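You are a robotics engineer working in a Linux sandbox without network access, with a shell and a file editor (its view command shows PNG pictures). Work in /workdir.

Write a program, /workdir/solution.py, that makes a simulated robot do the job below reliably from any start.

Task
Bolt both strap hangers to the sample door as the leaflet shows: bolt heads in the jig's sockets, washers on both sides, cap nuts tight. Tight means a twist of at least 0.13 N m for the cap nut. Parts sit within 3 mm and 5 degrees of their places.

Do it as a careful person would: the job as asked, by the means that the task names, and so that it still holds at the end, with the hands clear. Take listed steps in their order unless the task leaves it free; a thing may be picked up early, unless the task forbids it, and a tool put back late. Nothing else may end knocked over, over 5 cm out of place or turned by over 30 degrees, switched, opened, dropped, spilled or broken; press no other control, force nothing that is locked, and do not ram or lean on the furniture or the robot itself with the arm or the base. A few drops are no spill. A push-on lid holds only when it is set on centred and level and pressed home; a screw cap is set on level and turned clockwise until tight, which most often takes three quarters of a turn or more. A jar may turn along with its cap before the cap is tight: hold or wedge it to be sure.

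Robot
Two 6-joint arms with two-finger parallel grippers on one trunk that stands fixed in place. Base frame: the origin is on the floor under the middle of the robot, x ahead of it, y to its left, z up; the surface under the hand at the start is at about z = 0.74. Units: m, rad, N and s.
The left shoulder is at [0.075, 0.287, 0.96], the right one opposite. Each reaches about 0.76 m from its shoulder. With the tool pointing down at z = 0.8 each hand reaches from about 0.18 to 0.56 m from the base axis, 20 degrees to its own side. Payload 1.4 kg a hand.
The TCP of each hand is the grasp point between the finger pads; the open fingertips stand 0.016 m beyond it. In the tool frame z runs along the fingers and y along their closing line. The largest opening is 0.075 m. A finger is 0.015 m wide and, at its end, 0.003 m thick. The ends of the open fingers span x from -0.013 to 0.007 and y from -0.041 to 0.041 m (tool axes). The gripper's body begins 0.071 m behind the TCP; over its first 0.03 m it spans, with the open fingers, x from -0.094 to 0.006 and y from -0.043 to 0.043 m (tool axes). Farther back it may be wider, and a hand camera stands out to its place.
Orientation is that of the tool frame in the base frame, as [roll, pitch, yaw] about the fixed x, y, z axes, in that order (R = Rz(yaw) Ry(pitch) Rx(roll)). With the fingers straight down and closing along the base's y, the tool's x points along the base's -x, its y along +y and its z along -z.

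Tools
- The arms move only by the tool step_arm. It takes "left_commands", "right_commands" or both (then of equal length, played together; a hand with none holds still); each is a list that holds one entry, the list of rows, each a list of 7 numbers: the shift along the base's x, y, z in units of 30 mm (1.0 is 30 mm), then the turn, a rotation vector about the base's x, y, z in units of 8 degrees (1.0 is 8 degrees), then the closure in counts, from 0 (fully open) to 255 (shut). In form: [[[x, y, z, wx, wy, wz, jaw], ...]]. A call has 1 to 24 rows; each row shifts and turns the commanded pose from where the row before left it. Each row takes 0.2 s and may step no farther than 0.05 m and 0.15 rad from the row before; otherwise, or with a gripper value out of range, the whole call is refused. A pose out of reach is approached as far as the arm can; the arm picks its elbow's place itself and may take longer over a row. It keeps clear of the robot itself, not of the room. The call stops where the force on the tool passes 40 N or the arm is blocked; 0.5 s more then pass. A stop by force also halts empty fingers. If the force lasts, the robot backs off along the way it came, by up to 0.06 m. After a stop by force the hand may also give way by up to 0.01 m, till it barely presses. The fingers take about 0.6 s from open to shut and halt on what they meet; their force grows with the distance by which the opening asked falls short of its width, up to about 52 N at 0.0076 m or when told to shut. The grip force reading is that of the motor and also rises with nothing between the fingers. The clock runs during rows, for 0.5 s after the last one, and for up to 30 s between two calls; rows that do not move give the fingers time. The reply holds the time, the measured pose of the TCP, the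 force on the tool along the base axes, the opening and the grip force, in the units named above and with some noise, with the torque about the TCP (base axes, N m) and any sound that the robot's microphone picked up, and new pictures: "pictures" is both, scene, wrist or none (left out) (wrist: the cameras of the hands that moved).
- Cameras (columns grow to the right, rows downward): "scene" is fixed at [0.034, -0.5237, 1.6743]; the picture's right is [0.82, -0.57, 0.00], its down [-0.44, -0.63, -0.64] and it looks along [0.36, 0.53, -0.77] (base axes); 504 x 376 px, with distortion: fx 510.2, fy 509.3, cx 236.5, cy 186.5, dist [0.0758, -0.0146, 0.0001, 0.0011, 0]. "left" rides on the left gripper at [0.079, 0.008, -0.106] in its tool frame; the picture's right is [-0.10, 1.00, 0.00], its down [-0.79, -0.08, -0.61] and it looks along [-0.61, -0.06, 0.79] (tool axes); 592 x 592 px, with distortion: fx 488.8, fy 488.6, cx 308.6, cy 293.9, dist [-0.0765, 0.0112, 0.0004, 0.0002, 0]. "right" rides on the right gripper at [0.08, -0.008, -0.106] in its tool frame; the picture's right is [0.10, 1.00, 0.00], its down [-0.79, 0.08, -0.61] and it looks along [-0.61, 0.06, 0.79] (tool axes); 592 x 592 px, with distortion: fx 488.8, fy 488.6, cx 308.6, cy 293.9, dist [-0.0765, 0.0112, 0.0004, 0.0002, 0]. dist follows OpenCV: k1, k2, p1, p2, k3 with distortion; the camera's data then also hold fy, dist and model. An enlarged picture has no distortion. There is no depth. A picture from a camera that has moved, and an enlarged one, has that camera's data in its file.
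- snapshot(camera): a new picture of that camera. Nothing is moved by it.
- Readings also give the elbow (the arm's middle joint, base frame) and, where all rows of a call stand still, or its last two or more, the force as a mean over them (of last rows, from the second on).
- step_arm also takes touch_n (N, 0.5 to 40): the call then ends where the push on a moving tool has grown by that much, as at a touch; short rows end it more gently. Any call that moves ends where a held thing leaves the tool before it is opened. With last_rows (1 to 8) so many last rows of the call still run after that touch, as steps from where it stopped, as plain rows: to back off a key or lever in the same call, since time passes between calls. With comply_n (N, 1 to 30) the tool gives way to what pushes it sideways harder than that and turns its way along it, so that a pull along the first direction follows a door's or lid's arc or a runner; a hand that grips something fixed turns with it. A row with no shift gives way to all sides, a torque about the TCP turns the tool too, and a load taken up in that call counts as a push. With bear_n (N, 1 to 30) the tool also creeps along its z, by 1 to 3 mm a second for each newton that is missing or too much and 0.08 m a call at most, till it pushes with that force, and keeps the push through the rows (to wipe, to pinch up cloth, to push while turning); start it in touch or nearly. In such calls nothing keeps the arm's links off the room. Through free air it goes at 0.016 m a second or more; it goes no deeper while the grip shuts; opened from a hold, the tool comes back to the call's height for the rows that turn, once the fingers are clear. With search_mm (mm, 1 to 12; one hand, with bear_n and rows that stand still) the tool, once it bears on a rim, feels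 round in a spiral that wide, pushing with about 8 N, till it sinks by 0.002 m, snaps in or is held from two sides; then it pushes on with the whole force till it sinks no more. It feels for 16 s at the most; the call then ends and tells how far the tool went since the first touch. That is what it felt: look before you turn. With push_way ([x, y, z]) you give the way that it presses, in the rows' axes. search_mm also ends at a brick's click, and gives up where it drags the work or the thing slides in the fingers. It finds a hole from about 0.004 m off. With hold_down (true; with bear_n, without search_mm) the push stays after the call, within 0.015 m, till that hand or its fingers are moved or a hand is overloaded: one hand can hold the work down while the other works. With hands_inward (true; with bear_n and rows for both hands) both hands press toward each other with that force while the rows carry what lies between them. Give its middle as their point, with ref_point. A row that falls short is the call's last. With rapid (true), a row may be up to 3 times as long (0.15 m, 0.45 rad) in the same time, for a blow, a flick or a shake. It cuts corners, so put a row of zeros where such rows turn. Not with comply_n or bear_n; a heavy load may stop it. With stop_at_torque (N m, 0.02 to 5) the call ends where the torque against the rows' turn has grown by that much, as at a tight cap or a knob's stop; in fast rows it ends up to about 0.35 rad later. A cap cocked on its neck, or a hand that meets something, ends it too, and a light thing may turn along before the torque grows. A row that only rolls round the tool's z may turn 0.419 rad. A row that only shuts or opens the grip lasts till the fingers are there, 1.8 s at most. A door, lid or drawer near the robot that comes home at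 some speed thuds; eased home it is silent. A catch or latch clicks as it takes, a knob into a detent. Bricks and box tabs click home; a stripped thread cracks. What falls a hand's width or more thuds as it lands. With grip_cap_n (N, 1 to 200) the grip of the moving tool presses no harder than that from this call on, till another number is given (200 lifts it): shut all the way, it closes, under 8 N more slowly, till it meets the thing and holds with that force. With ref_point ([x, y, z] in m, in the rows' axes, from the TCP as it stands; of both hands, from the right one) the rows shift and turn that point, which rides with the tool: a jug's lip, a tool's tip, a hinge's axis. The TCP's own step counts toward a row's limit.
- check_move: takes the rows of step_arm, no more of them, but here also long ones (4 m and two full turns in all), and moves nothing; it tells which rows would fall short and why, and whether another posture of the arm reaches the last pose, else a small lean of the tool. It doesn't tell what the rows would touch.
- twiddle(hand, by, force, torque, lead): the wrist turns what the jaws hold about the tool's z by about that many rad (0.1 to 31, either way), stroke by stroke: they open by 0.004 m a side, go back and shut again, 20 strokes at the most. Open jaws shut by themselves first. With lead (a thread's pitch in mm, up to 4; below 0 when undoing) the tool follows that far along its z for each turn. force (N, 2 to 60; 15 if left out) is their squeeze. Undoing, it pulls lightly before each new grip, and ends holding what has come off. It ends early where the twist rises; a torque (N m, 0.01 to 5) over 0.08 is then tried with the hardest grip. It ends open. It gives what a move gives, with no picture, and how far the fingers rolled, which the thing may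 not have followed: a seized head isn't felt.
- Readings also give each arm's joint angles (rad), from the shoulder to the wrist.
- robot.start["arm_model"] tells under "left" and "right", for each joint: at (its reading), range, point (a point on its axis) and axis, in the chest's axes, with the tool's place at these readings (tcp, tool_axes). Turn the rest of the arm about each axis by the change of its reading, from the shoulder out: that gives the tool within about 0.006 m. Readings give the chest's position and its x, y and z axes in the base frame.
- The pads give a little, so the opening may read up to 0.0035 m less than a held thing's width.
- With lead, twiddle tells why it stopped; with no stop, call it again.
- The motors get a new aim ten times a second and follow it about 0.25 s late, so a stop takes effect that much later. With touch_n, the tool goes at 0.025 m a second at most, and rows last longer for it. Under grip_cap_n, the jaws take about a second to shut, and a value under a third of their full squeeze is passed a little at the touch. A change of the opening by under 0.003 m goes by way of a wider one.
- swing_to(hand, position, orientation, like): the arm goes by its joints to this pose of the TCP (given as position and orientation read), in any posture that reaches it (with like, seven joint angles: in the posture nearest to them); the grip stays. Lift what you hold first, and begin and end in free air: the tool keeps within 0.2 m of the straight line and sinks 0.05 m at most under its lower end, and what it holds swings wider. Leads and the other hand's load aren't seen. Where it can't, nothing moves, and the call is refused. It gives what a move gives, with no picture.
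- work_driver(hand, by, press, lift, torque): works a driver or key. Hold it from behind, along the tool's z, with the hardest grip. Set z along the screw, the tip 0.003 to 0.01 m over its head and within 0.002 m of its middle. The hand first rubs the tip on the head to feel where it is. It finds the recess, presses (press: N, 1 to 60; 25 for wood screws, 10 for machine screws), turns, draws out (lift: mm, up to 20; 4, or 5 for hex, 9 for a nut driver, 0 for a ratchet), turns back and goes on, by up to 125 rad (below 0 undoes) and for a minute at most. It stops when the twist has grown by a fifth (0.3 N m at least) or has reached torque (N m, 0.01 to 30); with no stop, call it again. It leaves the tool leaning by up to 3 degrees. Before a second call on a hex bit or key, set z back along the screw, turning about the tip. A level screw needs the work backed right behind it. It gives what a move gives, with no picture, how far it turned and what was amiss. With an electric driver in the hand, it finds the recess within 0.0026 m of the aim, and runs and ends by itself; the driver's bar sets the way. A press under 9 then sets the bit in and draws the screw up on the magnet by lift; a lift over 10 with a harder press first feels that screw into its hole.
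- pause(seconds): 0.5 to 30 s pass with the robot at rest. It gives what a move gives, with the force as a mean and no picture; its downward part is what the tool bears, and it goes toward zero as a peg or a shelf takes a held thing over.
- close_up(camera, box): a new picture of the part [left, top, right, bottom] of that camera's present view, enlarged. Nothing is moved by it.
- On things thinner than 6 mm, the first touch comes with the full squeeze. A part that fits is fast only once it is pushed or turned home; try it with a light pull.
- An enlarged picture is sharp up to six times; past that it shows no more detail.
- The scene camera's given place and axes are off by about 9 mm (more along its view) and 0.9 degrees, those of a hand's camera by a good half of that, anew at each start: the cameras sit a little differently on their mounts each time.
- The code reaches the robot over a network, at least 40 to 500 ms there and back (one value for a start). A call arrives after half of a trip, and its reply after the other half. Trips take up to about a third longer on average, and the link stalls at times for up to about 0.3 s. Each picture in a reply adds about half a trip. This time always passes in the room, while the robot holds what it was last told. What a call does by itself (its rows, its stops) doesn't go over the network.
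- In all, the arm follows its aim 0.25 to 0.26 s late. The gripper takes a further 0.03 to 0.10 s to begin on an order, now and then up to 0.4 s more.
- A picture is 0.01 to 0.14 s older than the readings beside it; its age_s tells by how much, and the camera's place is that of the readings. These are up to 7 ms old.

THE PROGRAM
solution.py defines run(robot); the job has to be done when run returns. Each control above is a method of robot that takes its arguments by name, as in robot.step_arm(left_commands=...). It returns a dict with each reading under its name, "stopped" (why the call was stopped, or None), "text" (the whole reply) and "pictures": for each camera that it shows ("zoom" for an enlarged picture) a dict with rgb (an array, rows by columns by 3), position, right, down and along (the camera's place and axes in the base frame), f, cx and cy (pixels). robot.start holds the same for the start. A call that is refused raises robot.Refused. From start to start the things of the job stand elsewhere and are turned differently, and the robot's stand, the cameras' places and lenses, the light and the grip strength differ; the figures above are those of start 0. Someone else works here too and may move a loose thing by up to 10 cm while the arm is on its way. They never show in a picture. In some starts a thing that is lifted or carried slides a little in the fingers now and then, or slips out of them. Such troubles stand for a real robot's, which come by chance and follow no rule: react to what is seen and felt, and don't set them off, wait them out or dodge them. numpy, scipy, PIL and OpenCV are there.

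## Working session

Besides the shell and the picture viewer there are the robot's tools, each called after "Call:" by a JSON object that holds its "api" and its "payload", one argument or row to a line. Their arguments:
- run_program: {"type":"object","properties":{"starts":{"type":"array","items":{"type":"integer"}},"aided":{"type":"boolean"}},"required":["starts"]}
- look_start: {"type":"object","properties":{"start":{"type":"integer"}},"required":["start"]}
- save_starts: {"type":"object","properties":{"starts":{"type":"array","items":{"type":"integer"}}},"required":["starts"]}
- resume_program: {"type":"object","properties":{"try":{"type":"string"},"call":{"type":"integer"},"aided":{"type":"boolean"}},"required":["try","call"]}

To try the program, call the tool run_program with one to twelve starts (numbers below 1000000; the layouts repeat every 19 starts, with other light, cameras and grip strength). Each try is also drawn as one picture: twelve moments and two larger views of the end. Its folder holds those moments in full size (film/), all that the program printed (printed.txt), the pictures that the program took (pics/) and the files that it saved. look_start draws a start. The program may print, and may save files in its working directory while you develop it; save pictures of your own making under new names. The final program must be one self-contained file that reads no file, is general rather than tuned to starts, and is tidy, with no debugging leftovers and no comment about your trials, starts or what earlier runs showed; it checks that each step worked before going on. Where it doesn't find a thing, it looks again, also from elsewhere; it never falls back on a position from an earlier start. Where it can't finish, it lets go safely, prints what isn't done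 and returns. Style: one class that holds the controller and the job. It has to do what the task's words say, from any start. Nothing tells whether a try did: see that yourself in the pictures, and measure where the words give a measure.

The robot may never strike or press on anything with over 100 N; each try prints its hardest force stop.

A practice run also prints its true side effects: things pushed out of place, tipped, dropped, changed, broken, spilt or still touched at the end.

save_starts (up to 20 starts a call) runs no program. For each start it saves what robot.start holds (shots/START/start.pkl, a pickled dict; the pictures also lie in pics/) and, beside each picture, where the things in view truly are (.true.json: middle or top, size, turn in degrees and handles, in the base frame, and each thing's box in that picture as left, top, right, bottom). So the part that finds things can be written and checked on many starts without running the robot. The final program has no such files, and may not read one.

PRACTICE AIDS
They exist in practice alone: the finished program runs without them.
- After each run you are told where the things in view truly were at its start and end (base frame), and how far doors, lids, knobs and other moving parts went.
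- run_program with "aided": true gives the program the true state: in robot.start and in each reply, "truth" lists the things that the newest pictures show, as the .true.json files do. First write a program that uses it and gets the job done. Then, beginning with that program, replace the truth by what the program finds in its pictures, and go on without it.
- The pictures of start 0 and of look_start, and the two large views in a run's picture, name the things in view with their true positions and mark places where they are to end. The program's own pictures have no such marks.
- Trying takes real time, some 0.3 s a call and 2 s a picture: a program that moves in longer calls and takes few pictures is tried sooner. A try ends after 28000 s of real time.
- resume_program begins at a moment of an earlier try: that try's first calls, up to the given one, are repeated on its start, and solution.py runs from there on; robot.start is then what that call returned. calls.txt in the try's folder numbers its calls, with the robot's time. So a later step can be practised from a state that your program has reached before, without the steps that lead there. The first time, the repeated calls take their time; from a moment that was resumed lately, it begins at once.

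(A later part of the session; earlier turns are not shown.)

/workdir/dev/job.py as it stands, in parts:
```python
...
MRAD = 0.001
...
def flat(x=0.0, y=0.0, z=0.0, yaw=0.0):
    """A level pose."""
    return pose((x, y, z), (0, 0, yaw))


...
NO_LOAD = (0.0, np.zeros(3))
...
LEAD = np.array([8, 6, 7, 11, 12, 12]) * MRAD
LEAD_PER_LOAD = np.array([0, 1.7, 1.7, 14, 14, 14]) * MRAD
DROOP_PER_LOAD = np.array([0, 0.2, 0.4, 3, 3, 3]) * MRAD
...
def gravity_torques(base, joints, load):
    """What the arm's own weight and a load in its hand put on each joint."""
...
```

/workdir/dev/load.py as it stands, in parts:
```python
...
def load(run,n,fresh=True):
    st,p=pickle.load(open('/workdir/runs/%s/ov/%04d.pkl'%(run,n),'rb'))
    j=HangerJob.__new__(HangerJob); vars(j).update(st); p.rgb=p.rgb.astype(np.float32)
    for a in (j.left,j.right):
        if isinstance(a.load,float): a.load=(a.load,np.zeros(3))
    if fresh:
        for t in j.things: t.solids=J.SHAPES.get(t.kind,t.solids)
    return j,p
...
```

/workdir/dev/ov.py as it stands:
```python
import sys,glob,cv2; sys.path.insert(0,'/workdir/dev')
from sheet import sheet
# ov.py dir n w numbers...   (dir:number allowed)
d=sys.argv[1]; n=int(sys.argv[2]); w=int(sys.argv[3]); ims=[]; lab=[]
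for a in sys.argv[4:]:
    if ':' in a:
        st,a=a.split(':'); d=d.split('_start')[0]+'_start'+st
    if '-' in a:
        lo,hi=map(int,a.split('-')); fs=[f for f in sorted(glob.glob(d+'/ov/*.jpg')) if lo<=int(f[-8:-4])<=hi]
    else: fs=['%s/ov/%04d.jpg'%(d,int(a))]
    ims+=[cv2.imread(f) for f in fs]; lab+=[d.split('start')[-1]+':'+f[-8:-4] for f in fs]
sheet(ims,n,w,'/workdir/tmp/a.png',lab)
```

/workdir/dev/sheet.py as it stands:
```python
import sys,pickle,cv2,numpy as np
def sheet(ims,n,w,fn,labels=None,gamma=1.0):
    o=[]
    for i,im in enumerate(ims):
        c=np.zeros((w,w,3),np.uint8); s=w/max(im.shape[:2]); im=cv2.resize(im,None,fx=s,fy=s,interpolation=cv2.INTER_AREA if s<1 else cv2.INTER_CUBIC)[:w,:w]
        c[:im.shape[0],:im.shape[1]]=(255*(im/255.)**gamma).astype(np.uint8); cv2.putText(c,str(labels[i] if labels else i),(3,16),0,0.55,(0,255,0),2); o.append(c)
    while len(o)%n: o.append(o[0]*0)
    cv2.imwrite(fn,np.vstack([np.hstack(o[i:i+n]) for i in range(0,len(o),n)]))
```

```bash
cd /workdir && for s in 1 22 25 21; do echo == $s; awk '/PICK left door/{p=1} /CHECKPOINT door/{p=0} p' runs/016_start$s/log.txt | grep -E "trim|lower|sunk|in hand|PICK" | cut -c1-130 | tail -n +5 | awk '{a[NR]=$0} END{for(i=1;i<=NR;i++) if (NR<45 || i>NR-45) print a[i]}'; done
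```

```text
== 1
273 431s  trim 0 [-1.8  0.1 -0.9 -0.1  0.   0.3] -> [-1.8  0.1 -0.9 -0.1  0.   0.3]
282 443s PICK left door [403.03 352.42 740.83] [-13, 24]
287 453s  trim 1 [ 2.2  0.3  1.1  0.2 -0.5 -0.1] -> [ 0.3 -0.1  0.7  0.1 -0.  -0. ]
288 453s  trim 0 [ 0.2 -0.1  0.6  0.1  0.  -0.1] -> [ 0.2 -0.1  0.6  0.1  0.  -0.1]
289 455s   lower [ 0.5 20.3  0.2 -0.3 -0.2 -0.2] gap 28.6 grip 0.1
289 455s  lower 6.4 got 6.7
289 455s  trim 0 [-0.4 -0.3  0.3  0.1  0.1 -0.1] -> [-0.4 -0.3  0.3  0.1  0.1 -0.1]
292 460s  in hand [22.82  0.08 55.19] tilt 0.4
310 485s  trim 8 [-0.9 -0.1 -0.3  0.3  0.3 -0.2] -> [ 0.  -0.1 -0.7  0.3  0.   0. ]
313 485s  trim 0 [ 0.3 -0.1 -0.8  0.2  0.  -0.1] -> [ 0.3 -0.1 -0.8  0.2  0.  -0.1]
314 488s   lower [-0.7 25.7 -4.4 -4.8  0.2  0.2] gap 13.8 grip 51.1
314 488s  lower 12.3 got 11.1
315 488s sunk [ 0.31 -0.01 -5.21  0.02  0.19  0.17]
315 488s  trim 0 [-0.4  0.   0.  -0.  -0.2 -0.2] -> [-0.4  0.   0.  -0.  -0.2 -0.2]
316 491s   lower [ -0.4  16.5  -0.7 -13.    0.2   1.2] gap 13.8 grip 51.2
316 491s  lower 9.0 got 7.4
320 494s  trim 1 [-0.9  0.9  0.   0.  -0.4 -0. ] -> [ 0.6 -0.3 -0.1 -0.2 -0.7 -0. ]
321 495s   lower [  0.5  13.   -0.4 -21.4  -1.4   0.4] gap 13.8 grip 50.3
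322 497s   lower [-0.6  1.5  0.1 -3.1  0.3 -1.6] gap 13.8 grip 50.8
323 499s   lower [-0.4 12.5 -0.1 -5.3  0.7 -0.5] gap 13.8 grip 50.9
323 499s  lower 9.0 got 11.8
327 502s  trim 1 [-2.5  0.8  0.  -0.3 -0.4 -0.1] -> [-0.8  0.4 -0.1 -0.5 -0.7 -0. ]
328 503s   lower [ 0.1  1.6  0.1 -3.6 -0.7  0.4] gap 13.8 grip 50.6
329 505s   lower [ 0.1 15.4  0.  -9.5  1.6 -0.1] gap 13.8 grip 50.5
329 505s  lower 5.3 got 7.9
333 508s  trim 1 [-1.1  0.9  0.  -0.6 -0.8  0.1] -> [-1.1  1.  -2.8 -0.5 -0.7  0.1]
334 510s   lower [-0.2  8.2 -0.3 -5.1 -0.6 -0.5] gap 13.8 grip 51.3
335 511s   lower [ 0.1  0.2  0.1 -0.2  0.   0.1] gap 13.8 grip 50.7
336 513s   lower [ 1.2  0.2 -0.1  1.2  0.9  0.7] gap 13.8 grip 51.2
336 513s  lower 9.1 got 4.0
== 22
293 451s   lower [-0.2 15.8 -0.3  0.  -0.8 -0.2] gap 28.6 grip 0.1
293 451s  lower 8.2 got 6.6
293 451s  trim 0 [-1.  -0.1 -1.5 -0.1  0.4 -0.1] -> [-1.  -0.1 -1.5 -0.1  0.4 -0.1]
296 456s  in hand [24.28 -0.63 56.3 ] tilt 0.1
316 483s  trim 10 [-3.   0.7 -2.8  0.3  0.6 -0.3] -> [-0.6  0.4 -1.3 -0.  -0.1 -0. ]
319 483s  trim 0 [-0.3  0.3 -1.1 -0.  -0.2 -0.1] -> [-0.3  0.3 -1.1 -0.  -0.2 -0.1]
320 486s   lower [-1.4 18.1 -1.2 -2.8 -0.3 -0. ] gap 13.8 grip 57.1
321 488s   lower [-0.  -0.2 -0.4  0.2 -0.   0. ] gap 13.8 grip 57.5
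322 490s   lower [ 0.2  9.3 -0.6 -0.5  0.9  0.4] gap 13.8 grip 56.4
322 490s  lower 12.6 got 12.6
323 490s sunk [-0.51  0.25 -6.25  0.39  0.69  0.11]
323 490s  trim 0 [ 0.5 -0.2  0.  -0.4 -0.7 -0.1] -> [ 0.5 -0.2  0.  -0.4 -0.7 -0.1]
324 492s   lower [  0.9   4.2  -0.1 -16.    0.4  -0.1] gap 13.8 grip 57.0
325 494s   lower [  0.2   3.    0.2 -18.6  -1.9   0.8] gap 13.8 grip 57.2
326 495s   lower [ 0.2  3.7 -0.3 -2.6 -0.6  0. ] gap 13.8 grip 57.3
326 495s  lower 9.0 got 3.4
331 500s  trim 2 [-7.2  4.1  0.   0.3  0.6 -0.1] -> [-1.1  0.2 -1.9 -0.1 -0.   0. ]
332 501s   lower [ -0.    6.1   0.4 -21.3   0.7   0.5] gap 13.8 grip 56.9
333 503s   lower [-1.1  1.3 -0.2 -4.4 -0.4 -0.8] gap 13.8 grip 57.3
334 505s   lower [-0.2  3.8 -4.   1.8 -2.2  0.3] gap 13.8 grip 56.6
334 505s  lower 9.0 got 3.2
339 510s  trim 2 [-6.6  3.3  0.   0.3  0.7  0. ] -> [ 0.3 -0.2  0.1 -0.3 -0.6  0. ]
340 511s   lower [  0.2  11.4   0.3 -12.2   0.    0.2] gap 13.8 grip 57.2
341 513s   lower [-0.4  2.6 -0.3 -7.1 -1.2  0.6] gap 13.8 grip 57.7
342 515s   lower [ 0.2  9.1 -0.1 -7.9 -0.2 -1.9] gap 13.8 grip 56.9
342 515s  lower 9.0 got 10.2
347 519s  trim 2 [-2.5  1.9  0.  -0.3 -0.5  0.1] -> [-1.1  0.4 -2.3 -0.5 -0.7 -0.1]
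348 521s   lower [-0.7  5.6 -0.1 -8.1 -0.2 -0.1] gap 13.8 grip 56.7
349 523s   lower [-1.3 12.4 -0.  -6.   0.  -0.5] gap 13.8 grip 56.9
349 523s  lower 8.2 got 8.1
353 526s  trim 1 [-1.3  0.5  0.  -0.6 -1.  -0.1] -> [-0.7  0.1 -1.  -0.7 -1.1 -0.1]
354 527s   lower [  1.2  11.4   1.7 -11.3   1.6   0.5] gap 13.8 grip 56.6
355 529s   lower [ 0.2  0.1 -0.1 -0.1  0.   0.1] gap 13.8 grip 56.4
356 531s   lower [ 0.6  1.5 -1.8  0.7  1.2  1. ] gap 13.8 grip 57.1
356 531s  lower 12.0 got 5.9
== 25
251 383s  lower 6.8 got 6.2
251 383s  trim 0 [-1.5  0.1 -0.6  0.3  0.6  0.1] -> [-1.5  0.1 -0.6  0.3  0.6  0.1]
254 388s  in hand [25.08 -0.01 54.89] tilt 0.3
274 415s  trim 10 [-2.5  1.2 -3.5  0.4  0.3 -0. ] -> [-0.1  0.1 -0.6  0.1 -0.4 -0. ]
279 419s  trim 2 [ 0.4  0.6 -0.4  0.1 -0.4 -0. ] -> [-0.6  0.5 -0.9  0.  -0.2 -0.1]
282 419s  trim 0 [-0.7  0.3 -1.  -0.  -0.3 -0.1] -> [-0.7  0.3 -1.  -0.  -0.3 -0.1]
283 422s   lower [ 0.1 16.4  0.3 -4.5  1.5  0.6] gap 13.6 grip 55.8
284 424s   lower [ 0.9  8.4 -0.1 -3.7 -1.5 -0.8] gap 13.6 grip 56.0
284 424s  lower 12.5 got 12.0
285 424s sunk [ 0.59 -0.59 -5.74  0.12  0.53  0.03]
287 427s  trim 2 [-0.6  0.6  0.  -0.1 -0.5 -0. ] -> [ 0.4 -0.1  0.2 -0.3 -0.7 -0.1]
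288 428s   lower [ -0.4  10.2   0.2 -16.    1.2   1.3] gap 13.6 grip 55.8
289 430s   lower [ -0.1   0.7   0.5 -17.3  -0.9  -0.4] gap 13.6 grip 55.9
290 432s   lower [-0.9  2.5 -0.9 -0.7 -1.2 -0.7] gap 13.6 grip 56.1
290 432s  lower 9.0 got 5.0
295 436s  trim 2 [-6.   3.6  0.   0.2  0.2 -0. ] -> [-0.7  0.1  0.1 -0.5 -0.8 -0.1]
296 438s   lower [  0.1  19.2   0.1 -17.7   1.3  -0.2] gap 13.6 grip 56.4
296 438s  lower 9.0 got 8.8
301 442s  trim 2 [-1.6  1.2  0.  -0.5 -1.  -0. ] -> [-1.2  0.6 -2.  -0.6 -1.  -0. ]
302 444s   lower [ -0.4  11.5  -0.  -13.1   0.8  -0.1] gap 13.6 grip 55.4
303 445s   lower [-0.5  6.8 -0.6 -0.3 -0.4  0.1] gap 13.6 grip 55.6
303 445s  lower 9.0 got 8.4
310 451s  trim 4 [-1.2  1.1  0.  -0.7 -1.3 -0. ] -> [-0.6  0.3 -1.3 -0.8 -1.4 -0. ]
311 453s   lower [ -0.1  13.5   1.5 -13.2   1.3  -0.4] gap 13.6 grip 56.7
312 454s   lower [ 0.2  0.9 -1.   1.3  0.8 -0.1] gap 13.6 grip 56.1
313 456s   lower [-1.3  0.2  0.1 -0.1 -0.3 -0.9] gap 13.6 grip 56.3
313 456s  lower 13.7 got 6.9
== 21
237 382s  lower 6.2 got 6.2
237 382s  trim 0 [-0.3 -0.3  0.   0.5 -0.4 -0. ] -> [-0.3 -0.3  0.   0.5 -0.4 -0. ]
240 387s  in hand [25.48  0.5  54.09] tilt 0.3
260 415s  trim 10 [-4.3 -0.6 -1.2 -0.   0.2 -0. ] -> [-0.5  0.3 -1.5  0.1 -0.7  0.1]
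273 429s  trim 10 [-0.9 -0.  -1.4  0.2 -0.7 -0. ] -> [-1.1  0.7 -2.5  0.3 -0.7 -0. ]
286 443s  trim 10 [-1.4  0.3 -2.6  0.4 -0.7 -0.1] -> [-1.5  0.6 -1.7  0.2 -1.1 -0. ]
299 456s  trim 10 [-2.   0.2 -1.8  0.2 -1.1 -0.1] -> [-1.2  0.8 -1.9  0.2 -1.4  0.1]
312 469s  trim 10 [-1.7  0.2 -2.   0.2 -1.4 -0.1] -> [-1.4  0.8 -2.9 -0.  -1.3  0. ]
325 483s  trim 10 [-1.2  1.2 -3.  -0.1 -1.4 -0.1] -> [-1.5  0.9 -2.9 -0.2 -1.4 -0. ]
338 496s  trim 10 [-1.7  0.8 -2.8  0.1 -1.5  0. ] -> [-1.1  0.5 -2.5 -0.  -1.7 -0. ]
351 509s  trim 10 [-1.4  0.7 -2.6  0.1 -1.7  0. ] -> [-1.4  0.5 -2.8  0.  -1.8  0. ]
352 511s   lower [ 0.2 20.7 -0.4 -0.5 -0.3  0.4] gap 13.8 grip 55.8
353 513s   lower [-0.2  1.9  0.   0.4 -0.4  0.2] gap 13.8 grip 56.7
354 514s   lower [  0.9  15.9 -15.9  -0.    0.3   0.6] gap 13.8 grip 55.6
354 514s  lower 14.3 got 14.5
355 514s sunk [ 2.1  -0.58 -6.7   0.37  2.34  0.19]
359 520s  trim 4 [-2.1  0.6  0.  -0.4 -2.3 -0.2] -> [-0.9  0.2 -4.3 -0.5 -2.7 -0. ]
360 522s   lower [  0.9  12.8  -6.  -11.6   1.2   1.4] gap 13.8 grip 55.5
361 523s   lower [ 0.2 15.8 -7.3 -5.3  0.4 -0.3] gap 13.8 grip 55.8
361 523s  lower 9.0 got 9.7
368 530s  trim 4 [-4.8  2.6  0.  -0.4 -2.7  0.1] -> [-2.1  1.1 -3.4 -0.5 -3.   0. ]
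369 532s   lower [ -0.2   7.7  -0.1 -15.4  -0.8  -0.3] gap 13.8 grip 55.3
370 534s   lower [ 0.2  1.5 -2.   0.8  0.   0.1] gap 13.8 grip 55.8
371 535s   lower [ 0.2  0.9 -1.2  0.4  0.   0.1] gap 13.8 grip 56.2
371 535s  lower 9.0 got 3.5
378 543s  trim 4 [-5.3  2.9  0.  -0.2 -2.6 -0. ] -> [-0.9  0.2 -5.6 -0.5 -3.1  0. ]
379 545s   lower [  0.6  15.3  -0.2 -15.8   0.9  -0.9] gap 13.8 grip 56.2
380 547s   lower [-0.7  3.5 -2.2 -2.9 -0.9 -0.7] gap 13.8 grip 55.8
380 547s  lower 9.0 got 7.9
387 554s  trim 4 [-4.   1.6  0.  -0.4 -2.9 -0. ] -> [-2.5  1.2 -4.8 -0.2 -3.   0. ]
388 556s   lower [ 0.2 24.1 -1.9 -9.8 -1.6 -1. ] gap 13.8 grip 56.2
388 556s  lower 9.0 got 11.2
395 562s  trim 4 [-1.5  1.1  0.  -0.6 -3.6  0.1] -> [-1.7  0.8 -2.9 -0.7 -3.6  0. ]
396 564s   lower [-0.2 16.2 -0.  -9.5 -0.4 -0.5] gap 13.8 grip 55.9
396 564s  lower 9.0 got 7.7
403 571s  trim 4 [-1.8  1.1  0.  -0.8 -3.9  0. ] -> [-1.3  0.5 -5.  -0.7 -3.8  0. ]
404 572s   lower [-0.2 13.5 -0.  -6.1  1.1  1.6] gap 13.8 grip 55.9
404 572s  lower 4.8 got 6.5
411 579s  trim 4 [-0.4 -0.8  0.  -1.1 -4.2 -0. ] -> [-1.7  1.3 -4.2 -0.5 -3.8  0. ]
412 581s   lower [-0.8 12.8  0.3 -4.9  1.2  0.4] gap 13.8 grip 56.2
413 582s   lower [ 1.3  0.   0.   0.  -0.1 -0.3] gap 13.8 grip 56.0
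414 584s   lower [-0.3  4.6 -8.3  7.   0.1  0.7] gap 13.8 grip 55.9
414 584s  lower 16.4 got 6.5
```

```bash
cd /workdir && cat dev/load.py | head -40; cat > dev/f1.py <<'E'
import sys,pickle,glob
sys.path.insert(0,'dev')
from job import *
rows=[]
for f in sorted(glob.glob('runs/016_start*/moves.pkl')):
    s=int(f.split('start')[1].split('/')[0])
    for m in pickle.load(open(f,'rb')):
        base=flat(0.06,0.3*(1 if m['arm']=='left' else -1),0.96)
        t0=gravity_torques(base,m['after'],NO_LOAD); t1=gravity_torques(base,m['after'],m['load'])-t0
        rows.append(dict(s=s,t0=t0,t1=t1,**m))
pickle.dump(rows,open('tmp/rows.pkl','wb'))
# unloaded follow: lag of lead aim, for joints which moved monotonic at the end
for j in range(6):
  print('joint',j+1)
  for arm in ('left','right'):
    out=[]
    for s in sorted({r['s'] for r in rows}):
        X=[];y=[]
        for r in rows:
            if r['s']!=s or r['arm']!=arm or r['kind']!='follow' or r['load'][0]: continue
            p=r['path'][:,j]; d=np.sign(p[-1]-p[-2])
            k=len(p)-1
            while k>0 and np.sign(p[k]-p[k-1])==d: k-=1
            if abs(p[-1]-p[k])<0.03 or abs(p[-1]-p[-2])<.0003: continue
            lag=(r['aims'][-2][j]-r['after'][j])/MRAD
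            X.append([d,d*abs(r['t0'][j]),r['t0'][j]]); y.append(lag)
        if len(y)<15: continue
        X=np.array(X);y=np.array(y)
        pred=X@[LEAD[j],LEAD_PER_LOAD[j],-DROOP_PER_LOAD[j]]/MRAD
        e=y-pred; ok=np.abs(e)<30
        out.append('%d: +%.1f(%.1f) -%.1f(%.1f)'%(s,np.median(e[ok&(X[:,0]>0)]),np.std(e[ok&(X[:,0]>0)]),np.median(-e[ok&(X[:,0]<0)]),np.std(e[ok&(X[:,0]<0)])))
    print(' ',arm,' | '.join(out))
E
python dev/f1.py
```

```text
import sys,glob; sys.path.insert(0,'/workdir/dev')
from job import *
import job as J
from sheet import sheet
def load(run,n,fresh=True):
    st,p=pickle.load(open('/workdir/runs/%s/ov/%04d.pkl'%(run,n),'rb'))
    j=HangerJob.__new__(HangerJob); vars(j).update(st); p.rgb=p.rgb.astype(np.float32)
    for a in (j.left,j.right):
        if isinstance(a.load,float): a.load=(a.load,np.zeros(3))
    if fresh:
        for t in j.things: t.solids=J.SHAPES.get(t.kind,t.solids)
    return j,p
def show(j,p,things,s=1.5):
    m=outline(p,j.scene(p.camera,things))
    if not len(m.owner): return overlay(p,[],s)
    o,st=edge_candidates(p,m,4)
    return overlay(p,[(m,((np.abs(o)<np.maximum(1.5,0.2*m.scale)[:,None])&(st>.3)).any(1))],s)
def crop(j,p,im,point,half,s):
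    u=project(p,apply(inverse(j.where(p.camera)),point))
    if p.camera.holder: u=p.size-1-u
    return cv2.getRectSubPix(np.ascontiguousarray(im),(2*half,2*half),tuple(((u+.5)*s-.5).round()))
joint 1
  left 1: +0.3(2.6) -1.8(2.5) | 20: +-0.8(3.9) -0.2(1.7) | 22: +1.0(3.0) --0.7(2.7) | 23: +0.8(4.2) --0.5(2.5) | 25: +0.9(2.1) -0.3(1.7)
  right 
joint 2
  left 0: +-4.5(2.9) --1.0(2.8) | 1: +-2.1(4.3) -3.7(3.6) | 3: +-1.4(4.8) --2.9(4.4) | 12: +-3.2(3.2) -0.4(4.5) | 20: +0.0(6.3) -1.6(5.3) | 21: +-4.2(6.4) -5.3(3.7) | 22: +0.7(5.4) -1.7(6.6) | 23: +-1.9(5.2) -5.0(6.2) | 24: +-0.8(6.4) --0.8(7.0) | 25: +-1.8(7.2) -0.1(7.1)
  right 1: +-1.0(4.7) -2.5(4.5) | 20: +0.0(3.2) -0.4(3.5) | 21: +-4.8(5.5) -3.1(3.1) | 22: +-3.6(4.9) -0.9(4.5) | 23: +-0.5(2.5) -6.2(4.6) | 24: +-2.8(3.0) -1.3(3.9) | 25: +2.1(4.5) -3.7(4.2)
joint 3
  left 0: +-5.1(4.9) --0.1(6.8) | 1: +2.8(6.4) --3.0(8.6) | 3: +-4.4(3.7) --3.3(4.1) | 12: +0.2(4.8) --1.4(5.0) | 20: +-6.1(8.9) -4.6(5.7) | 21: +1.8(7.4) --5.7(8.3) | 22: +0.2(6.6) --3.3(8.0) | 23: +-3.1(4.8) --1.2(8.8) | 24: +-1.8(5.2) --0.2(5.8) | 25: +-2.0(6.3) -0.0(9.1)
  right 1: +-4.5(6.9) --0.1(5.8) | 20: +-6.0(3.7) -2.0(8.8) | 21: +-0.7(5.8) -4.3(5.2) | 22: +-1.5(5.7) -1.7(5.7) | 23: +-2.6(5.2) -1.3(4.7) | 24: +-3.8(6.0) --0.6(7.1) | 25: +-6.7(5.3) -5.7(5.4)
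joint 4
  left 0: +7.1(4.6) -0.9(4.7) | 1: +-2.8(5.2) -5.3(5.8) | 3: +-0.8(4.3) -4.4(4.2) | 12: +3.9(4.6) -8.4(4.8) | 20: +0.7(6.6) --3.2(8.1) | 21: +-2.1(5.4) -6.6(5.6) | 22: +-5.1(7.0) -6.8(6.2) | 23: +0.4(7.5) --1.1(6.3) | 24: +1.3(8.6) -4.0(5.3) | 25: +0.9(5.8) -4.4(6.5)
  right 1: +2.8(4.6) -4.4(5.9) | 20: +-0.9(4.3) -6.3(4.2) | 21: +2.2(6.4) -2.8(4.8) | 22: +1.8(3.7) -1.4(4.6) | 23: +3.9(5.2) -3.3(4.7) | 24: +0.4(4.4) -2.7(4.4) | 25: +6.1(4.8) --1.2(5.7)
joint 5
  left 20: +-3.1(5.5) -1.3(3.9) | 22: +0.0(3.1) -1.8(3.6) | 23: +0.7(2.7) -4.5(2.1) | 25: +-1.5(2.8) -2.4(3.2)
  right 
joint 6
  left 20: +-2.4(4.4) --1.7(2.5) | 22: +-0.3(3.2) -0.5(5.6) | 23: +0.9(3.9) -1.4(3.0) | 25: +5.5(3.7) -0.6(2.8)
  right 
```

```bash
cd /workdir && cat > dev/f2.py <<'E'
import sys,pickle,glob
sys.path.insert(0,'dev')
from job import *
rows=pickle.load(open('tmp/rows.pkl','rb'))
for W in (0,6.5,5.2):
 print('load',W)
 for j in (1,2,3,4):
    X=[];y=[];S=[]
    for r in rows:
        if r['kind']!='follow' or r['load'][0]!=W: continue
        if W==5.2 and r['gap']<.02: continue
        p=r['path'][:,j]; d=np.sign(p[-1]-p[-2])
        k=len(p)-1
        while k>0 and np.sign(p[k]-p[k-1])==d: k-=1
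        if abs(p[-1]-p[k])<0.02 or abs(p[-1]-p[-2])<.0002: continue
        lag=(r['aims'][-2][j]-r['after'][j])/MRAD
        if abs(r['after'][j]-p[-1])>.04: continue
        X.append([d,r['t0'][j],r['t1'][j],(r['after'][j]-p[-1])/MRAD]); y.append(lag); S.append(r['s'])
    X=np.array(X);y=np.array(y)
    if len(y)<4: continue
    for d in (1,-1):
        k=X[:,0]==d
        if k.sum(): print(' j%d d%+d n%3d t0 %.2f t1 %.2f lag %.1f miss %.1f sd %.1f'%(j+1,d,k.sum(),X[k,1].mean(),X[k,2].mean(),y[k].mean(),X[k,3].mean(),X[k,3].std()))
print('lower: j2 lag at end, moved')
for s in sorted({r['s'] for r in rows}):
  for arm in ('left','right'):
   for W in (0,6.5,5.2):
    L=[((r['aims'][-2][1]-r['after'][1]+r['t1'][1]/80)/MRAD,r['t0'][1]+r['t1'][1],(r['after'][1]-r['before'][1])/MRAD) for r in rows if r['s']==s and r['arm']==arm and r['kind']=='lower' and r['load'][0]==W and (r['after'][1]-r['before'][1])>.012]
    if L: L=np.array(L); print(s,arm,W,len(L),'lag %.1f sd %.1f  min %.1f tau %.1f'%(np.median(L[:,0]),L[:,0].std(),L[:,0].min(),L[:,1].mean()))
E
python dev/f2.py
```

```text
load 0
 j2 d+1 n482 t0 9.97 t1 0.00 lag 19.9 miss 1.1 sd 5.5
 j2 d-1 n324 t0 9.03 t1 0.00 lag -24.8 miss 1.6 sd 5.5
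 j3 d+1 n447 t0 4.84 t1 0.00 lag 10.7 miss 2.6 sd 6.5
 j3 d-1 n404 t0 4.87 t1 0.00 lag -17.5 miss 0.2 sd 7.9
 j4 d+1 n421 t0 0.46 t1 0.00 lag 17.7 miss -1.3 sd 7.0
 j4 d-1 n436 t0 0.59 t1 0.00 lag -23.6 miss 2.4 sd 6.3
 j5 d+1 n100 t0 -0.03 t1 0.00 lag 12.2 miss 0.4 sd 2.9
 j5 d-1 n 83 t0 0.01 t1 0.00 lag -14.7 miss 2.1 sd 4.9
load 6.5
 j2 d+1 n182 t0 9.28 t1 2.54 lag -2.9 miss -5.1 sd 4.0
 j2 d-1 n216 t0 7.95 t1 2.26 lag -51.7 miss -1.9 sd 4.0
 j3 d+1 n 95 t0 4.74 t1 1.59 lag -6.9 miss 2.2 sd 5.9
 j3 d-1 n313 t0 4.70 t1 1.58 lag -41.3 miss 1.6 sd 6.1
 j4 d+1 n175 t0 0.34 t1 0.15 lag 2.7 miss -0.9 sd 5.3
 j4 d-1 n169 t0 0.32 t1 0.13 lag -22.2 miss -7.0 sd 6.5
 j5 d-1 n  8 t0 0.05 t1 0.07 lag -19.5 miss -1.5 sd 2.9
load 5.2
 j2 d+1 n 11 t0 10.48 t1 2.46 lag -2.3 miss -3.0 sd 5.9
 j2 d-1 n 14 t0 9.79 t1 2.46 lag -65.1 miss 5.3 sd 4.4
 j3 d+1 n 15 t0 5.00 t1 1.66 lag -12.7 miss 7.8 sd 11.1
 j3 d-1 n 15 t0 4.75 t1 1.51 lag -36.6 miss -2.4 sd 7.8
 j4 d+1 n 16 t0 0.35 t1 0.31 lag -8.1 miss -3.4 sd 7.0
 j4 d-1 n 14 t0 0.44 t1 0.42 lag -53.7 miss -14.7 sd 10.8
lower: j2 lag at end, moved
0 left 0 14 lag 20.1 sd 1.9  min 16.1 tau 8.5
0 left 6.5 14 lag 33.8 sd 3.3  min 28.6 tau 11.1
1 left 0 10 lag 22.3 sd 3.1  min 15.6 tau 10.0
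1 left 6.5 5 lag 30.6 sd 3.1  min 26.8 tau 14.7
1 left 5.2 1 lag 27.5 sd 0.0  min 27.5 tau 10.7
1 right 0 9 lag 24.7 sd 3.3  min 17.5 tau 10.7
3 left 0 9 lag 23.3 sd 3.4  min 18.1 tau 8.4
3 left 6.5 14 lag 34.9 sd 1.8  min 31.3 tau 10.9
12 left 0 13 lag 19.6 sd 2.4  min 15.2 tau 8.6
12 left 6.5 14 lag 33.4 sd 3.5  min 27.3 tau 11.2
20 left 0 6 lag 21.1 sd 3.8  min 16.2 tau 9.4
20 left 6.5 5 lag 69.9 sd 22.5  min 34.2 tau 14.7
20 left 5.2 1 lag 29.3 sd 0.0  min 29.3 tau 10.6
20 right 0 5 lag 25.7 sd 2.7  min 20.0 tau 9.6
21 left 0 7 lag 20.8 sd 2.2  min 17.5 tau 10.5
21 left 6.5 9 lag 31.0 sd 7.3  min 23.0 tau 15.0
21 left 5.2 1 lag 30.1 sd 0.0  min 30.1 tau 10.7
21 right 0 7 lag 18.1 sd 5.9  min 15.0 tau 9.5
21 right 5.2 2 lag 39.4 sd 8.1  min 31.3 tau 16.1
22 left 0 6 lag 25.6 sd 2.2  min 20.4 tau 9.7
22 left 6.5 2 lag 34.7 sd 0.4  min 34.3 tau 14.7
22 left 5.2 1 lag 30.0 sd 0.0  min 30.0 tau 10.5
22 right 0 10 lag 23.8 sd 4.2  min 16.0 tau 10.2
22 right 5.2 1 lag 32.8 sd 0.0  min 32.8 tau 15.6
23 left 0 7 lag 24.1 sd 1.1  min 21.8 tau 9.7
23 right 0 13 lag 23.3 sd 3.5  min 16.6 tau 10.2
24 left 0 5 lag 23.3 sd 1.5  min 21.9 tau 10.3
24 left 6.5 18 lag 37.3 sd 14.4  min 29.4 tau 14.7
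24 right 0 8 lag 23.9 sd 3.5  min 18.4 tau 11.1
25 left 0 7 lag 22.4 sd 2.9  min 18.6 tau 10.2
25 left 6.5 3 lag 36.4 sd 6.4  min 28.1 tau 14.9
25 left 5.2 1 lag 41.0 sd 0.0  min 41.0 tau 11.0
25 right 0 6 lag 22.9 sd 3.4  min 17.3 tau 9.2
25 right 5.2 2 lag 31.2 sd 1.8  min 29.4 tau 15.6
```

```bash
cd /workdir && awk '$1>=300 && $1<=326' runs/016_start21/log.txt | grep -v "pic" | cut -c1-130; echo; awk '/PICK left door/{p=1} /CHECKPOINT door/{p=0} p' runs/016_start23/log.txt | grep -v pic | sed -n 20,50p | cut -c1-130;  echo; awk '/PICK left door/{p=1} /CHECKPOINT door/{p=0} p' runs/016_start24/log.txt | sed -n 30,70p | cut -c1-130
```

```text
303 459s   pulse [-5.   0.   0.   2.4 -8.9  0. ] -> [-1.9  0.6 -1.6  2.1 -9.9  0.9]
304 460s   pulse [-5.5  0.   0.   1.7 -3.1  0. ] -> [-2.3 -0.9  0.7  0.6 -3.6 -1. ]
305 462s   pulse [-5.5  0.   0.   0.   0.   0. ] -> [-2.  -0.5 -0.5 -1.2  0.9  1.1]
306 463s   pulse [0.  0.  0.  2.3 7.7 0. ] -> [-0.8  0.7 -1.5  4.2  7.2 -1.1]
307 464s   pulse [ 0.   0.   0.   0.   0.  -0.6] -> [ 0.1 -0.1 -0.   0.1  0.   0.1]
308 465s   pulse [ 0.   0.   0.   0.   0.  -0.6] -> [ 0.1 -0.3 -0.3 -0.7 -0.9 -0.4]
309 466s   pulse [0.  2.5 0.  0.  0.  0. ] -> [ 0.8  1.1 -0.6 -0.4  0.3  0.5]
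310 467s   pulse [0.  0.  0.  1.2 0.  0. ] -> [ 0.1 -0.1 -0.1  0.1  0.   0.1]
311 468s   pulse [0.  0.  0.  1.2 0.  0. ] -> [ 0.1  0.6 -1.1  0.5  0.   0.1]
312 469s   pulse [0.  0.  0.  1.6 0.  0. ] -> [ 0.2 -0.2 -0.1 -0.1  0.7  0.2]
312 469s  trim 10 [-1.7  0.2 -2.   0.2 -1.4 -0.1] -> [-1.4  0.8 -2.9 -0.  -1.3  0. ]
316 473s   pulse [ 0.   0.   0.   1.4 -1.6  2.2] -> [ 0.2 -0.  -0.7  1.   0.8  4.2]
317 474s   pulse [ 0.   2.7  0.   0.  -2.2  0. ] -> [ 0.   3.4 -0.8  0.  -0.6 -0.4]
318 475s   pulse [ 0.   0.   0.   1.3 -2.1  0. ] -> [ 0.1 -0.5 -0.2  0.1 -3.4  0.2]
319 476s   pulse [0.  0.  0.  1.3 0.  0. ] -> [ 0.1  0.6 -1.5  7.  -0.4  0.4]
320 478s   pulse [ 0.   0.   0.  -4.2  0.  -1.1] -> [  0.2  -1.7   1.9 -14.   -0.1   0.4]
321 479s   pulse [ 0.   0.   0.   7.9  0.  -1.5] -> [ 0.1  0.7 -1.2  8.1  0.  -0.5]
322 480s   pulse [ 0.   0.   0.   0.   0.  -1.1] -> [ 0.  -0.2 -0.7  1.1 -0.  -0. ]
323 481s   pulse [ 0.   0.   0.   0.   0.  -1.3] -> [-0.3 -0.3 -0.3 -0.8 -0.4 -3. ]
324 482s   pulse [0.  0.  0.  1.6 1.  0. ] -> [ 0.3  0.1  0.5  2.4  1.7 -0.3]
325 483s   pulse [ 0.   0.   0.  -1.1  1.1  0. ] -> [-0.2 -0.1 -0.  -3.3  1.9  0.5]
325 483s  trim 10 [-1.2  1.2 -3.  -0.1 -1.4 -0.1] -> [-1.5  0.9 -2.9 -0.2 -1.4 -0. ]

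405 572s   pulse [ 0.   0.   0.  29.1 -2.2  0. ] -> [ 0.2  0.4  0.6  1.1 -0.6 -0.2]
406 574s   pulse [ 0.   0.   0.  27.5 -2.3  0. ] -> [-0.2 -0.4 -0.6 -1.2  0.9  0.9]
407 575s   pulse [ 0.   0.   0.  29.3 -2.5  0. ] -> [ 1.2 -0.   0.3 -1.2 -3.3 -1.7]
408 577s   pulse [ 0.   0.   0.  30.3 -1.8  0. ] -> [-0.5  0.2 -0.1  6.6 -1.7 -0. ]
409 578s   pulse [ 0.  0.  0. 24.  0.  0.] -> [ 0.2 -0.2  0.2  7.2 -0.3 -0.3]
410 580s   pulse [ 0.   0.   0.  16.8  0.   0. ] -> [-0.  -0.1 -0.7 -1.8  0.6  0.4]
410 580s  trim 10 [-3.2 -0.3 -0.   0.4  0.5 -0.3] -> [-5.1  2.7 -1.3  1.   0.9 -0. ]
414 583s   pulse [ 0.   0.   0.  19.9  1.9  1.9] -> [ 0.7 -0.1  0.1  0.3  3.7  2.5]
415 585s   pulse [ 0.   0.   0.  19.6  0.   1.1] -> [-0.1 -0.   0.  -1.5  0.3  2. ]
416 587s   pulse [ 0.   0.   0.  20.9  0.   0. ] -> [-1.  -0.  -0.3  1.4  0.2 -0.2]
417 588s   pulse [ 0.   0.   0.  19.8 -0.8  0. ] -> [-0.2  0.3 -1.1 -0.6 -0.3  0.1]
418 590s   pulse [ 0.   0.   0.  21.3 -0.9  0. ] -> [ 0.1  0.5  0.1  2.9 -0.1  0.2]
419 592s   pulse [ 0.   0.   0.  18.4 -1.1 -1.2] -> [-0.7 -0.3  0.1 -2.9 -0.9 -1.8]
420 593s   pulse [ 0.   0.   0.  21.2 -1.2 -1.2] -> [ 0.2 -0.3 -0.3 -7.6 -3.5 -1.5]
421 595s   pulse [ 0.   0.   0.  28.9  1.3  0. ] -> [ 0.4 -1.   0.6 -1.8 -0.2 -0. ]
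422 597s   pulse [ 0.   0.   0.  30.2  1.4  0. ] -> [ 0.7  1.1 -0.4  0.6  1.2  0.2]
423 598s   pulse [ 0.   0.   0.  29.8  1.3  0. ] -> [-0.4 -1.5  1.6  3.   1.3 -0.8]
423 598s  trim 10 [-5.4  2.5 -1.   1.   0.8 -0.1] -> [-7.   3.6 -2.   1.2  1.1 -0. ]
427 602s   pulse [ 0.   0.   0.  27.2  0.   0. ] -> [-1.   0.3 -1.5 -1.6  0.1  0.5]
428 603s   pulse [ 0.  0.  0. 30.  0.  0.] -> [ 1.7  0.1  0.2 -4.   0.2  0.4]
429 605s   pulse [ 0.   0.   0.  33.7  0.   0. ] -> [ 0.3 -0.7  1.   1.8 -0.9 -0.1]
430 607s   pulse [ 0.   0.   0.  31.1  0.   0. ] -> [-0.1  0.6 -0.9 -0.8  1.3  0.1]
431 608s   pulse [ 0.   0.   0.  32.6 -1.   0. ] -> [ 0.3 -0.1 -0.2  1.4 -1.3  0. ]
432 610s   pulse [ 0.   0.   0.  31.4 -1.   0. ] -> [-0.4 -0.1 -0.   5.2  0.8  0.3]
433 612s   pulse [ 0.   0.   0.  26.4 -1.   0. ] -> [-1.2 -0.3 -0.3  5.6 -0.5 -0.3]
434 613s   pulse [ 0.   0.   0.  21.2 -1.   0. ] -> [-0.3  0.   0.3 -5.4  0.6  0.6]
435 615s   pulse [ 0.   0.   0.  26.2 -0.9  0. ] -> [ 0.1  0.1 -0.2  6.7  0.3 -0.3]
436 617s   pulse [ 0.   0.   0.  19.8 -0.9  0. ] -> [ 0.4 -0.  -0.2 -3.4 -1.1 -0.5]
436 617s  trim 10 [-7.2  4.  -2.   1.3  1.2  0. ] -> [-6.3  3.6 -2.3  1.2  1.   0. ]
440 620s   pulse [ 0.   0.   0.  25.   1.4  2. ] -> [ 0.1  0.2  0.6  0.3 -0.1  1.5]
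441 621s   pulse [ 0.   0.   0.  24.2  1.4  1.8] -> [ 0.  -0.2 -0.1  6.7  1.1  2.2]

302 442s   pulse [ 0.   5.2  0.  14.3  0.   2.9] -> [  1.1   1.3 -12.6   6.4   0.8   4.5]
303 444s   pulse [ 0.   9.7  0.  18.8  0.  -1.6] -> [-2.  13.9 -2.6  5.6 -0.5 -4.8]
304 445s   pulse [ 0.  -2.4  0.  15.7  0.   0. ] -> [ 0.1  0.2 -0.5 -1.4  0.4 -1. ]
305 447s   pulse [ 0.  -2.3  0.  17.4  0.   2. ] -> [-0.   0.1  0.3  1.3 -0.3  1. ]
306 449s   pulse [ 0.  -2.5  0.  16.   0.   2. ] -> [-2.2 -1.6 -0.1 -0.3 -0.2  2.1]
307 450s   pulse [ 0.   0.   0.  16.3  0.   1. ] -> [ 0.7 -0.2  0.3  2.6 -0.6 -0.7]
308 452s   pulse [ 0.   0.   0.  13.7  0.   0. ] -> [ 1.4 -0.2 -0.3 -0.5  1.4  0.4]
308 452s  trim 10 [-4.8  2.2 -3.9  0.8  1.  -0.3] -> [-3.8  2.2 -0.8  0.4  0.4 -0. ]
309 452s   pic 309 left f489 finger:0.79 table:0.00(no) door:0.64[,0.,,0.3,-0.2]
310 452s   pic 310 right f489 finger:0.83 table:0.77 door:0.66[,0.3,-0.7,0.8]
311 452s   pic 311 scene f1680 table:0.50 door:0.45[0.2,0.2,0.2]
312 455s   pulse [ 0.   0.   0.  17.3  0.9  2.6] -> [0.2 0.2 1.1 1.8 0.9 2. ]
313 457s   pulse [ 0.   0.   0.  14.8  0.   0. ] -> [-1.3 -0.2 -0.1 -1.6  0.5 -0.5]
314 458s   pulse [ 0.   0.   0.  16.5  0.   0. ] -> [ 1.2 -0.1 -0.1 -0.5 -0.3  0.3]
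315 460s   pulse [ 0.  0.  0. 17.  0.  0.] -> [-0.7  0.5 -1.5  0.6  0.4  0.9]
316 462s   pulse [ 0.   0.   0.  17.6  0.   0. ] -> [ 0.1 -0.   0.   2.3 -0.2 -1.5]
317 463s   pulse [ 0.   0.   0.  15.4  0.   0. ] -> [ 0.7 -0.7  0.8  2.2  0.9  0.1]
318 465s   pulse [ 0.   0.   0.  12.6 -1.   0. ] -> [-0.7 -0.1 -1.1  0.7 -2.7  0.4]
319 466s   pulse [ 0.   0.   0.  12.9  0.   0. ] -> [-1.  -0.   0.3 -0.8 -0.3 -0.6]
320 468s   pulse [ 0.   0.   0.  13.3  0.   0. ] -> [ 0.7 -0.2 -0.5 -0.9  1.1  0.7]
321 470s   pulse [ 0.   0.   0.  14.7  0.   0. ] -> [-0.7 -0.1  0.1  0.2 -0.3 -0.5]
321 470s  trim 10 [-4.6  2.5 -0.7  0.5  0.6 -0.1] -> [-3.9  2.3 -1.3  0.4  0.5  0. ]
322 470s   pic 322 left f489 finger:0.78 table:0.00(no) door:0.70[,0.,,0.3,-0.1]
323 470s   pic 323 right f489 finger:0.83 table:0.78 door:0.65[,0.3,-0.3,0.5]
324 470s   pic 324 scene f1680 table:0.50 door:0.43[0.1,0.,0.,]
325 474s   pulse [ 0.   0.   0.  14.3  1.5  0. ] -> [ 0.6  0.3 -1.4  3.5  2.   1. ]
326 475s   pulse [ 0.   0.   0.  12.1  0.8  0. ] -> [ 0.7 -0.1 -0.2 -1.1  2.6 -0.7]
327 477s   pulse [ 0.   0.   0.  13.3 -1.7  0. ] -> [-0.1  0.  -0.1  0.3 -1.7 -0.1]
328 478s   pulse [ 0.   0.   0.  13.1 -1.7  0. ] -> [ 0.  -0.4 -0.5 -0.2 -0.8  0.3]
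329 480s   pulse [ 0.   0.   0.  13.8 -1.5  0. ] -> [-1.7  0.3  0.5  2.7 -2.2 -0.5]
330 482s   pulse [ 0.   0.   0.  10.7  0.   0. ] -> [-0.3  0.2 -1.6  5.3  1.1 -0.3]
331 483s   pulse [0. 0. 0. 7. 0. 0.] -> [ 0.2  0.1  0.  -0.5  0.   0.2]
332 484s   pulse [0.  0.  0.  7.5 0.  0. ] -> [-0.3 -0.3 -0.4 -1.  -0.2  0.1]
333 485s   pulse [0.  0.  0.  8.7 0.  0. ] -> [ 1.3  0.2 -0.1 -0.1  0.1  0.2]
334 486s   pulse [0.  0.  0.  8.9 0.  0. ] -> [ 0.4  0.1 -1.   0.9  0.1  0.3]
334 486s  trim 10 [-4.   1.9 -1.2  0.4  0.4 -0. ] -> [-2.8  1.6 -2.   0.3  0.2  0. ]
335 486s   pic 335 left f489 finger:0.76 table:0.00(no) door:0.69[,0.,,0.2,-0.1]
336 486s   pic 336 right f489 finger:0.83 table:0.78 door:0.65[,0.3,-0.3,0.1]
337 486s   pic 337 scene f1680 table:0.51 door:0.44[,0.1,0.,-0.1]
338 488s   pulse [0.  0.  0.  8.7 1.  0. ] -> [-0.3 -0.5 -0.3 -0.9  5.4  0.1]
339 490s   pulse [ 0.   2.7  0.   9.7 -3.1  0. ] -> [ 0.8  1.3  0.1 -1.7 -2.4  0.6]
```

```bash
cd /workdir && awk '/PICK left door/{p=1} /CHECKPOINT door/{p=0} p' runs/016_start23/log.txt | sed -n 1,32p | cut -c1-130; awk '/PICK left door/{p=1} /CHECKPOINT door/{p=0} p' runs/016_start24/log.txt | sed -n 12,30p | cut -c1-130; python dev/ov.py runs/016_start23 3 640 411 412 413
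```

```text
380 534s PICK left door [523.72 356.84 739.99] [-2, 24]
380 534s   pic 380 left f1038 finger:0.85 table:0.73 washer:0.88[-0.,-0.1,-0.3]
381 538s   move left 13 miss mrad [ 3.64  3.6   2.22  0.31 -0.73 -4.43] mm [-1.47  1.47 -2.3 ]
382 538s   pic 382 left f489 finger:0.86 table:0.74 door:0.71[-0.5,0.1,-0.,]
383 540s   move left 4 miss mrad [ 2.    3.67  3.57 -0.37  1.91  2.07] mm [-1.8   0.49 -2.66]
384 540s   pic 384 left f489 finger:0.81 table:0.74 door:0.60[0.2,0.2,0.,]
385 542s   pulse [ 0.  -3.4  0.  -5.9  2.7 -2.4] -> [ 2.6 -3.9 -1.2 -5.4  3.3 -3. ]
385 542s  trim 1 [ 2.  -0.3  2.   0.2 -0.3  0.1] -> [-0.3 -0.4 -0.4  0.3  0.3  0.1]
386 542s  trim 0 [-0.3 -0.  -0.3  0.3  0.3  0.1] -> [-0.3 -0.  -0.3  0.3  0.3  0.1]
386 542s   pic 386 left f489 finger:0.87 table:0.73 door:0.56[,0.2,0.,-0.1]
387 544s   lower [-0.  13.9 -0.3  0.2 -0.7  0.1] gap 27.7 grip 0.1
387 544s  lower 7.3 got 6.1
387 544s  trim 0 [-1.  -0.2 -1.2  0.3  0.4  0.1] -> [-1.  -0.2 -1.2  0.3  0.4  0.1]
388 546s   set_jaws [ 1.1 -1.5  2.3 -1.8  0.4  0.7] gap 13.8 grip 53.8
389 546s   pic 389 left f489 finger:0.00(no) table:0.70 door:0.64[-0.4,0.,-0.7]
390 548s   move left 7 miss mrad [-0.15 -0.3   3.93 -9.61  0.64 -0.11] mm [ 0.98 -0.05 -0.4 ]
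390 548s  in hand [24.93  0.13 55.59] tilt 0.5
392 555s   move left 26 miss mrad [  0.72 -11.33   6.61  -5.22   1.24  -0.48] mm [ 0.42 -0.06  3.94]
393 555s   pic 393 left f489 finger:0.90 table:0.00(no) door:0.66[-0.,,0.3,-0.2]
394 559s   move right 16 miss mrad [-1.58  1.53  3.47 -2.94  2.38  7.13] mm [-0.46 -1.04 -1.59]
395 559s   pic 395 right f489 finger:0.55 table:0.87 door:0.73[-0.5,-1.1,0.7]
396 559s   pic 396 scene f1567 table:0.17(no) door:0.33(no)
397 562s   move left 4 miss mrad [  2.63  -2.36   9.63 -17.     2.1    0.59] mm [ 1.87  0.15 -0.79]
398 562s   pic 398 left f489 finger:0.71 table:0.00(no) door:0.62[-0.,,0.3,-0.1]
399 562s   pic 399 right f489 finger:0.89 table:0.80 door:0.68[-0.1,-0.5,1.1]
400 562s   pic 400 scene f1567 table:0.13(no) door:0.19(no)
401 565s   pulse [0.  0.  0.  9.3 8.5 3.1] -> [ 0.  -0.5 -1.1 -6.8  9.   2.1]
402 567s   pulse [ 0.   0.   0.  16.8  1.7  3.1] -> [ 1.1 -0.4  1.3 -3.1  2.6  5.6]
403 569s   pulse [ 0.   0.   0.  18.6 -1.1 -2.4] -> [-0.4  0.1  0.  -4.3 -0.3 -2.1]
404 570s   pulse [ 0.   0.   0.  22.8 -1.2 -2.3] -> [ 0.4 -0.2  0.1 -6.7  1.3 -1.6]
405 572s   pulse [ 0.   0.   0.  29.1 -2.2  0. ] -> [ 0.2  0.4  0.6  1.1 -0.6 -0.2]
406 574s   pulse [ 0.   0.   0.  27.5 -2.3  0. ] -> [-0.2 -0.4 -0.6 -1.2  0.9  0.9]
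285 416s  lower 6.6 got 6.1
285 416s  trim 0 [-1.4 -0.2 -0.5 -0.1  0.5 -0. ] -> [-1.4 -0.2 -0.5 -0.1  0.5 -0. ]
286 418s   set_jaws [ 2.7  0.1 -0.2  0.2  2.  -0.2] gap 13.9 grip 49.9
287 418s   pic 287 left f489 finger:0.91 table:0.74 door:0.66[-0.5,0.4,0.3]
288 420s   move left 7 miss mrad [ -1.44  -2.53   5.86 -12.38   0.37  -0.86] mm [ 1.24 -0.63  0.24]
288 420s  in hand [24.15 -0.41 55.1 ] tilt 0.2
290 427s   move left 25 miss mrad [  0.    -3.52 -11.64  -1.85  -2.1   -6.15] mm [ 3.29 -1.74  5.64]
291 427s   pic 291 left f489 finger:0.91 table:0.00(no) door:0.70[-0.,,0.2,-0.,]
292 431s   move right 16 miss mrad [-1.87 -3.67  2.26  1.47  2.19  2.21] mm [-0.37 -1.3   0.82]
293 431s   pic 293 right f489 finger:0.52 table:0.85 door:0.72[,0.4,-2.,,0.2]
294 431s   pic 294 scene f1682 table:0.56 door:0.46[0.3,0.6,0.8]
295 434s   move left 4 miss mrad [  1.73  -4.81   1.18 -15.42   3.95  -2.56] mm [ 3.37 -1.76  3.11]
296 434s   pic 296 left f489 finger:0.82 table:0.00(no) door:0.69[,0.,,0.5,-0.2]
297 434s   pic 297 right f489 finger:0.83 table:0.78 door:0.65[,0.4,-0.7,0.3]
298 434s   pic 298 scene f1680 table:0.51 door:0.44[0.2,0.2,0.1]
299 437s   pulse [ 0.   6.2  0.  14.   2.8  4.2] -> [-1.5 -0.2 -1.2 -2.7  0.8  1. ]
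300 439s   pulse [ 0.   7.   0.  17.7  0.   3.1] -> [ 0.2  1.5  0.4  2.3  0.6 -0.1]
301 440s   pulse [ 0.   5.4  0.  15.2  0.   3.1] -> [ 2.6 -0.2  0.9  0.1 -1.   0.2]
302 442s   pulse [ 0.   5.2  0.  14.3  0.   2.9] -> [  1.1   1.3 -12.6   6.4   0.8   4.5]
```

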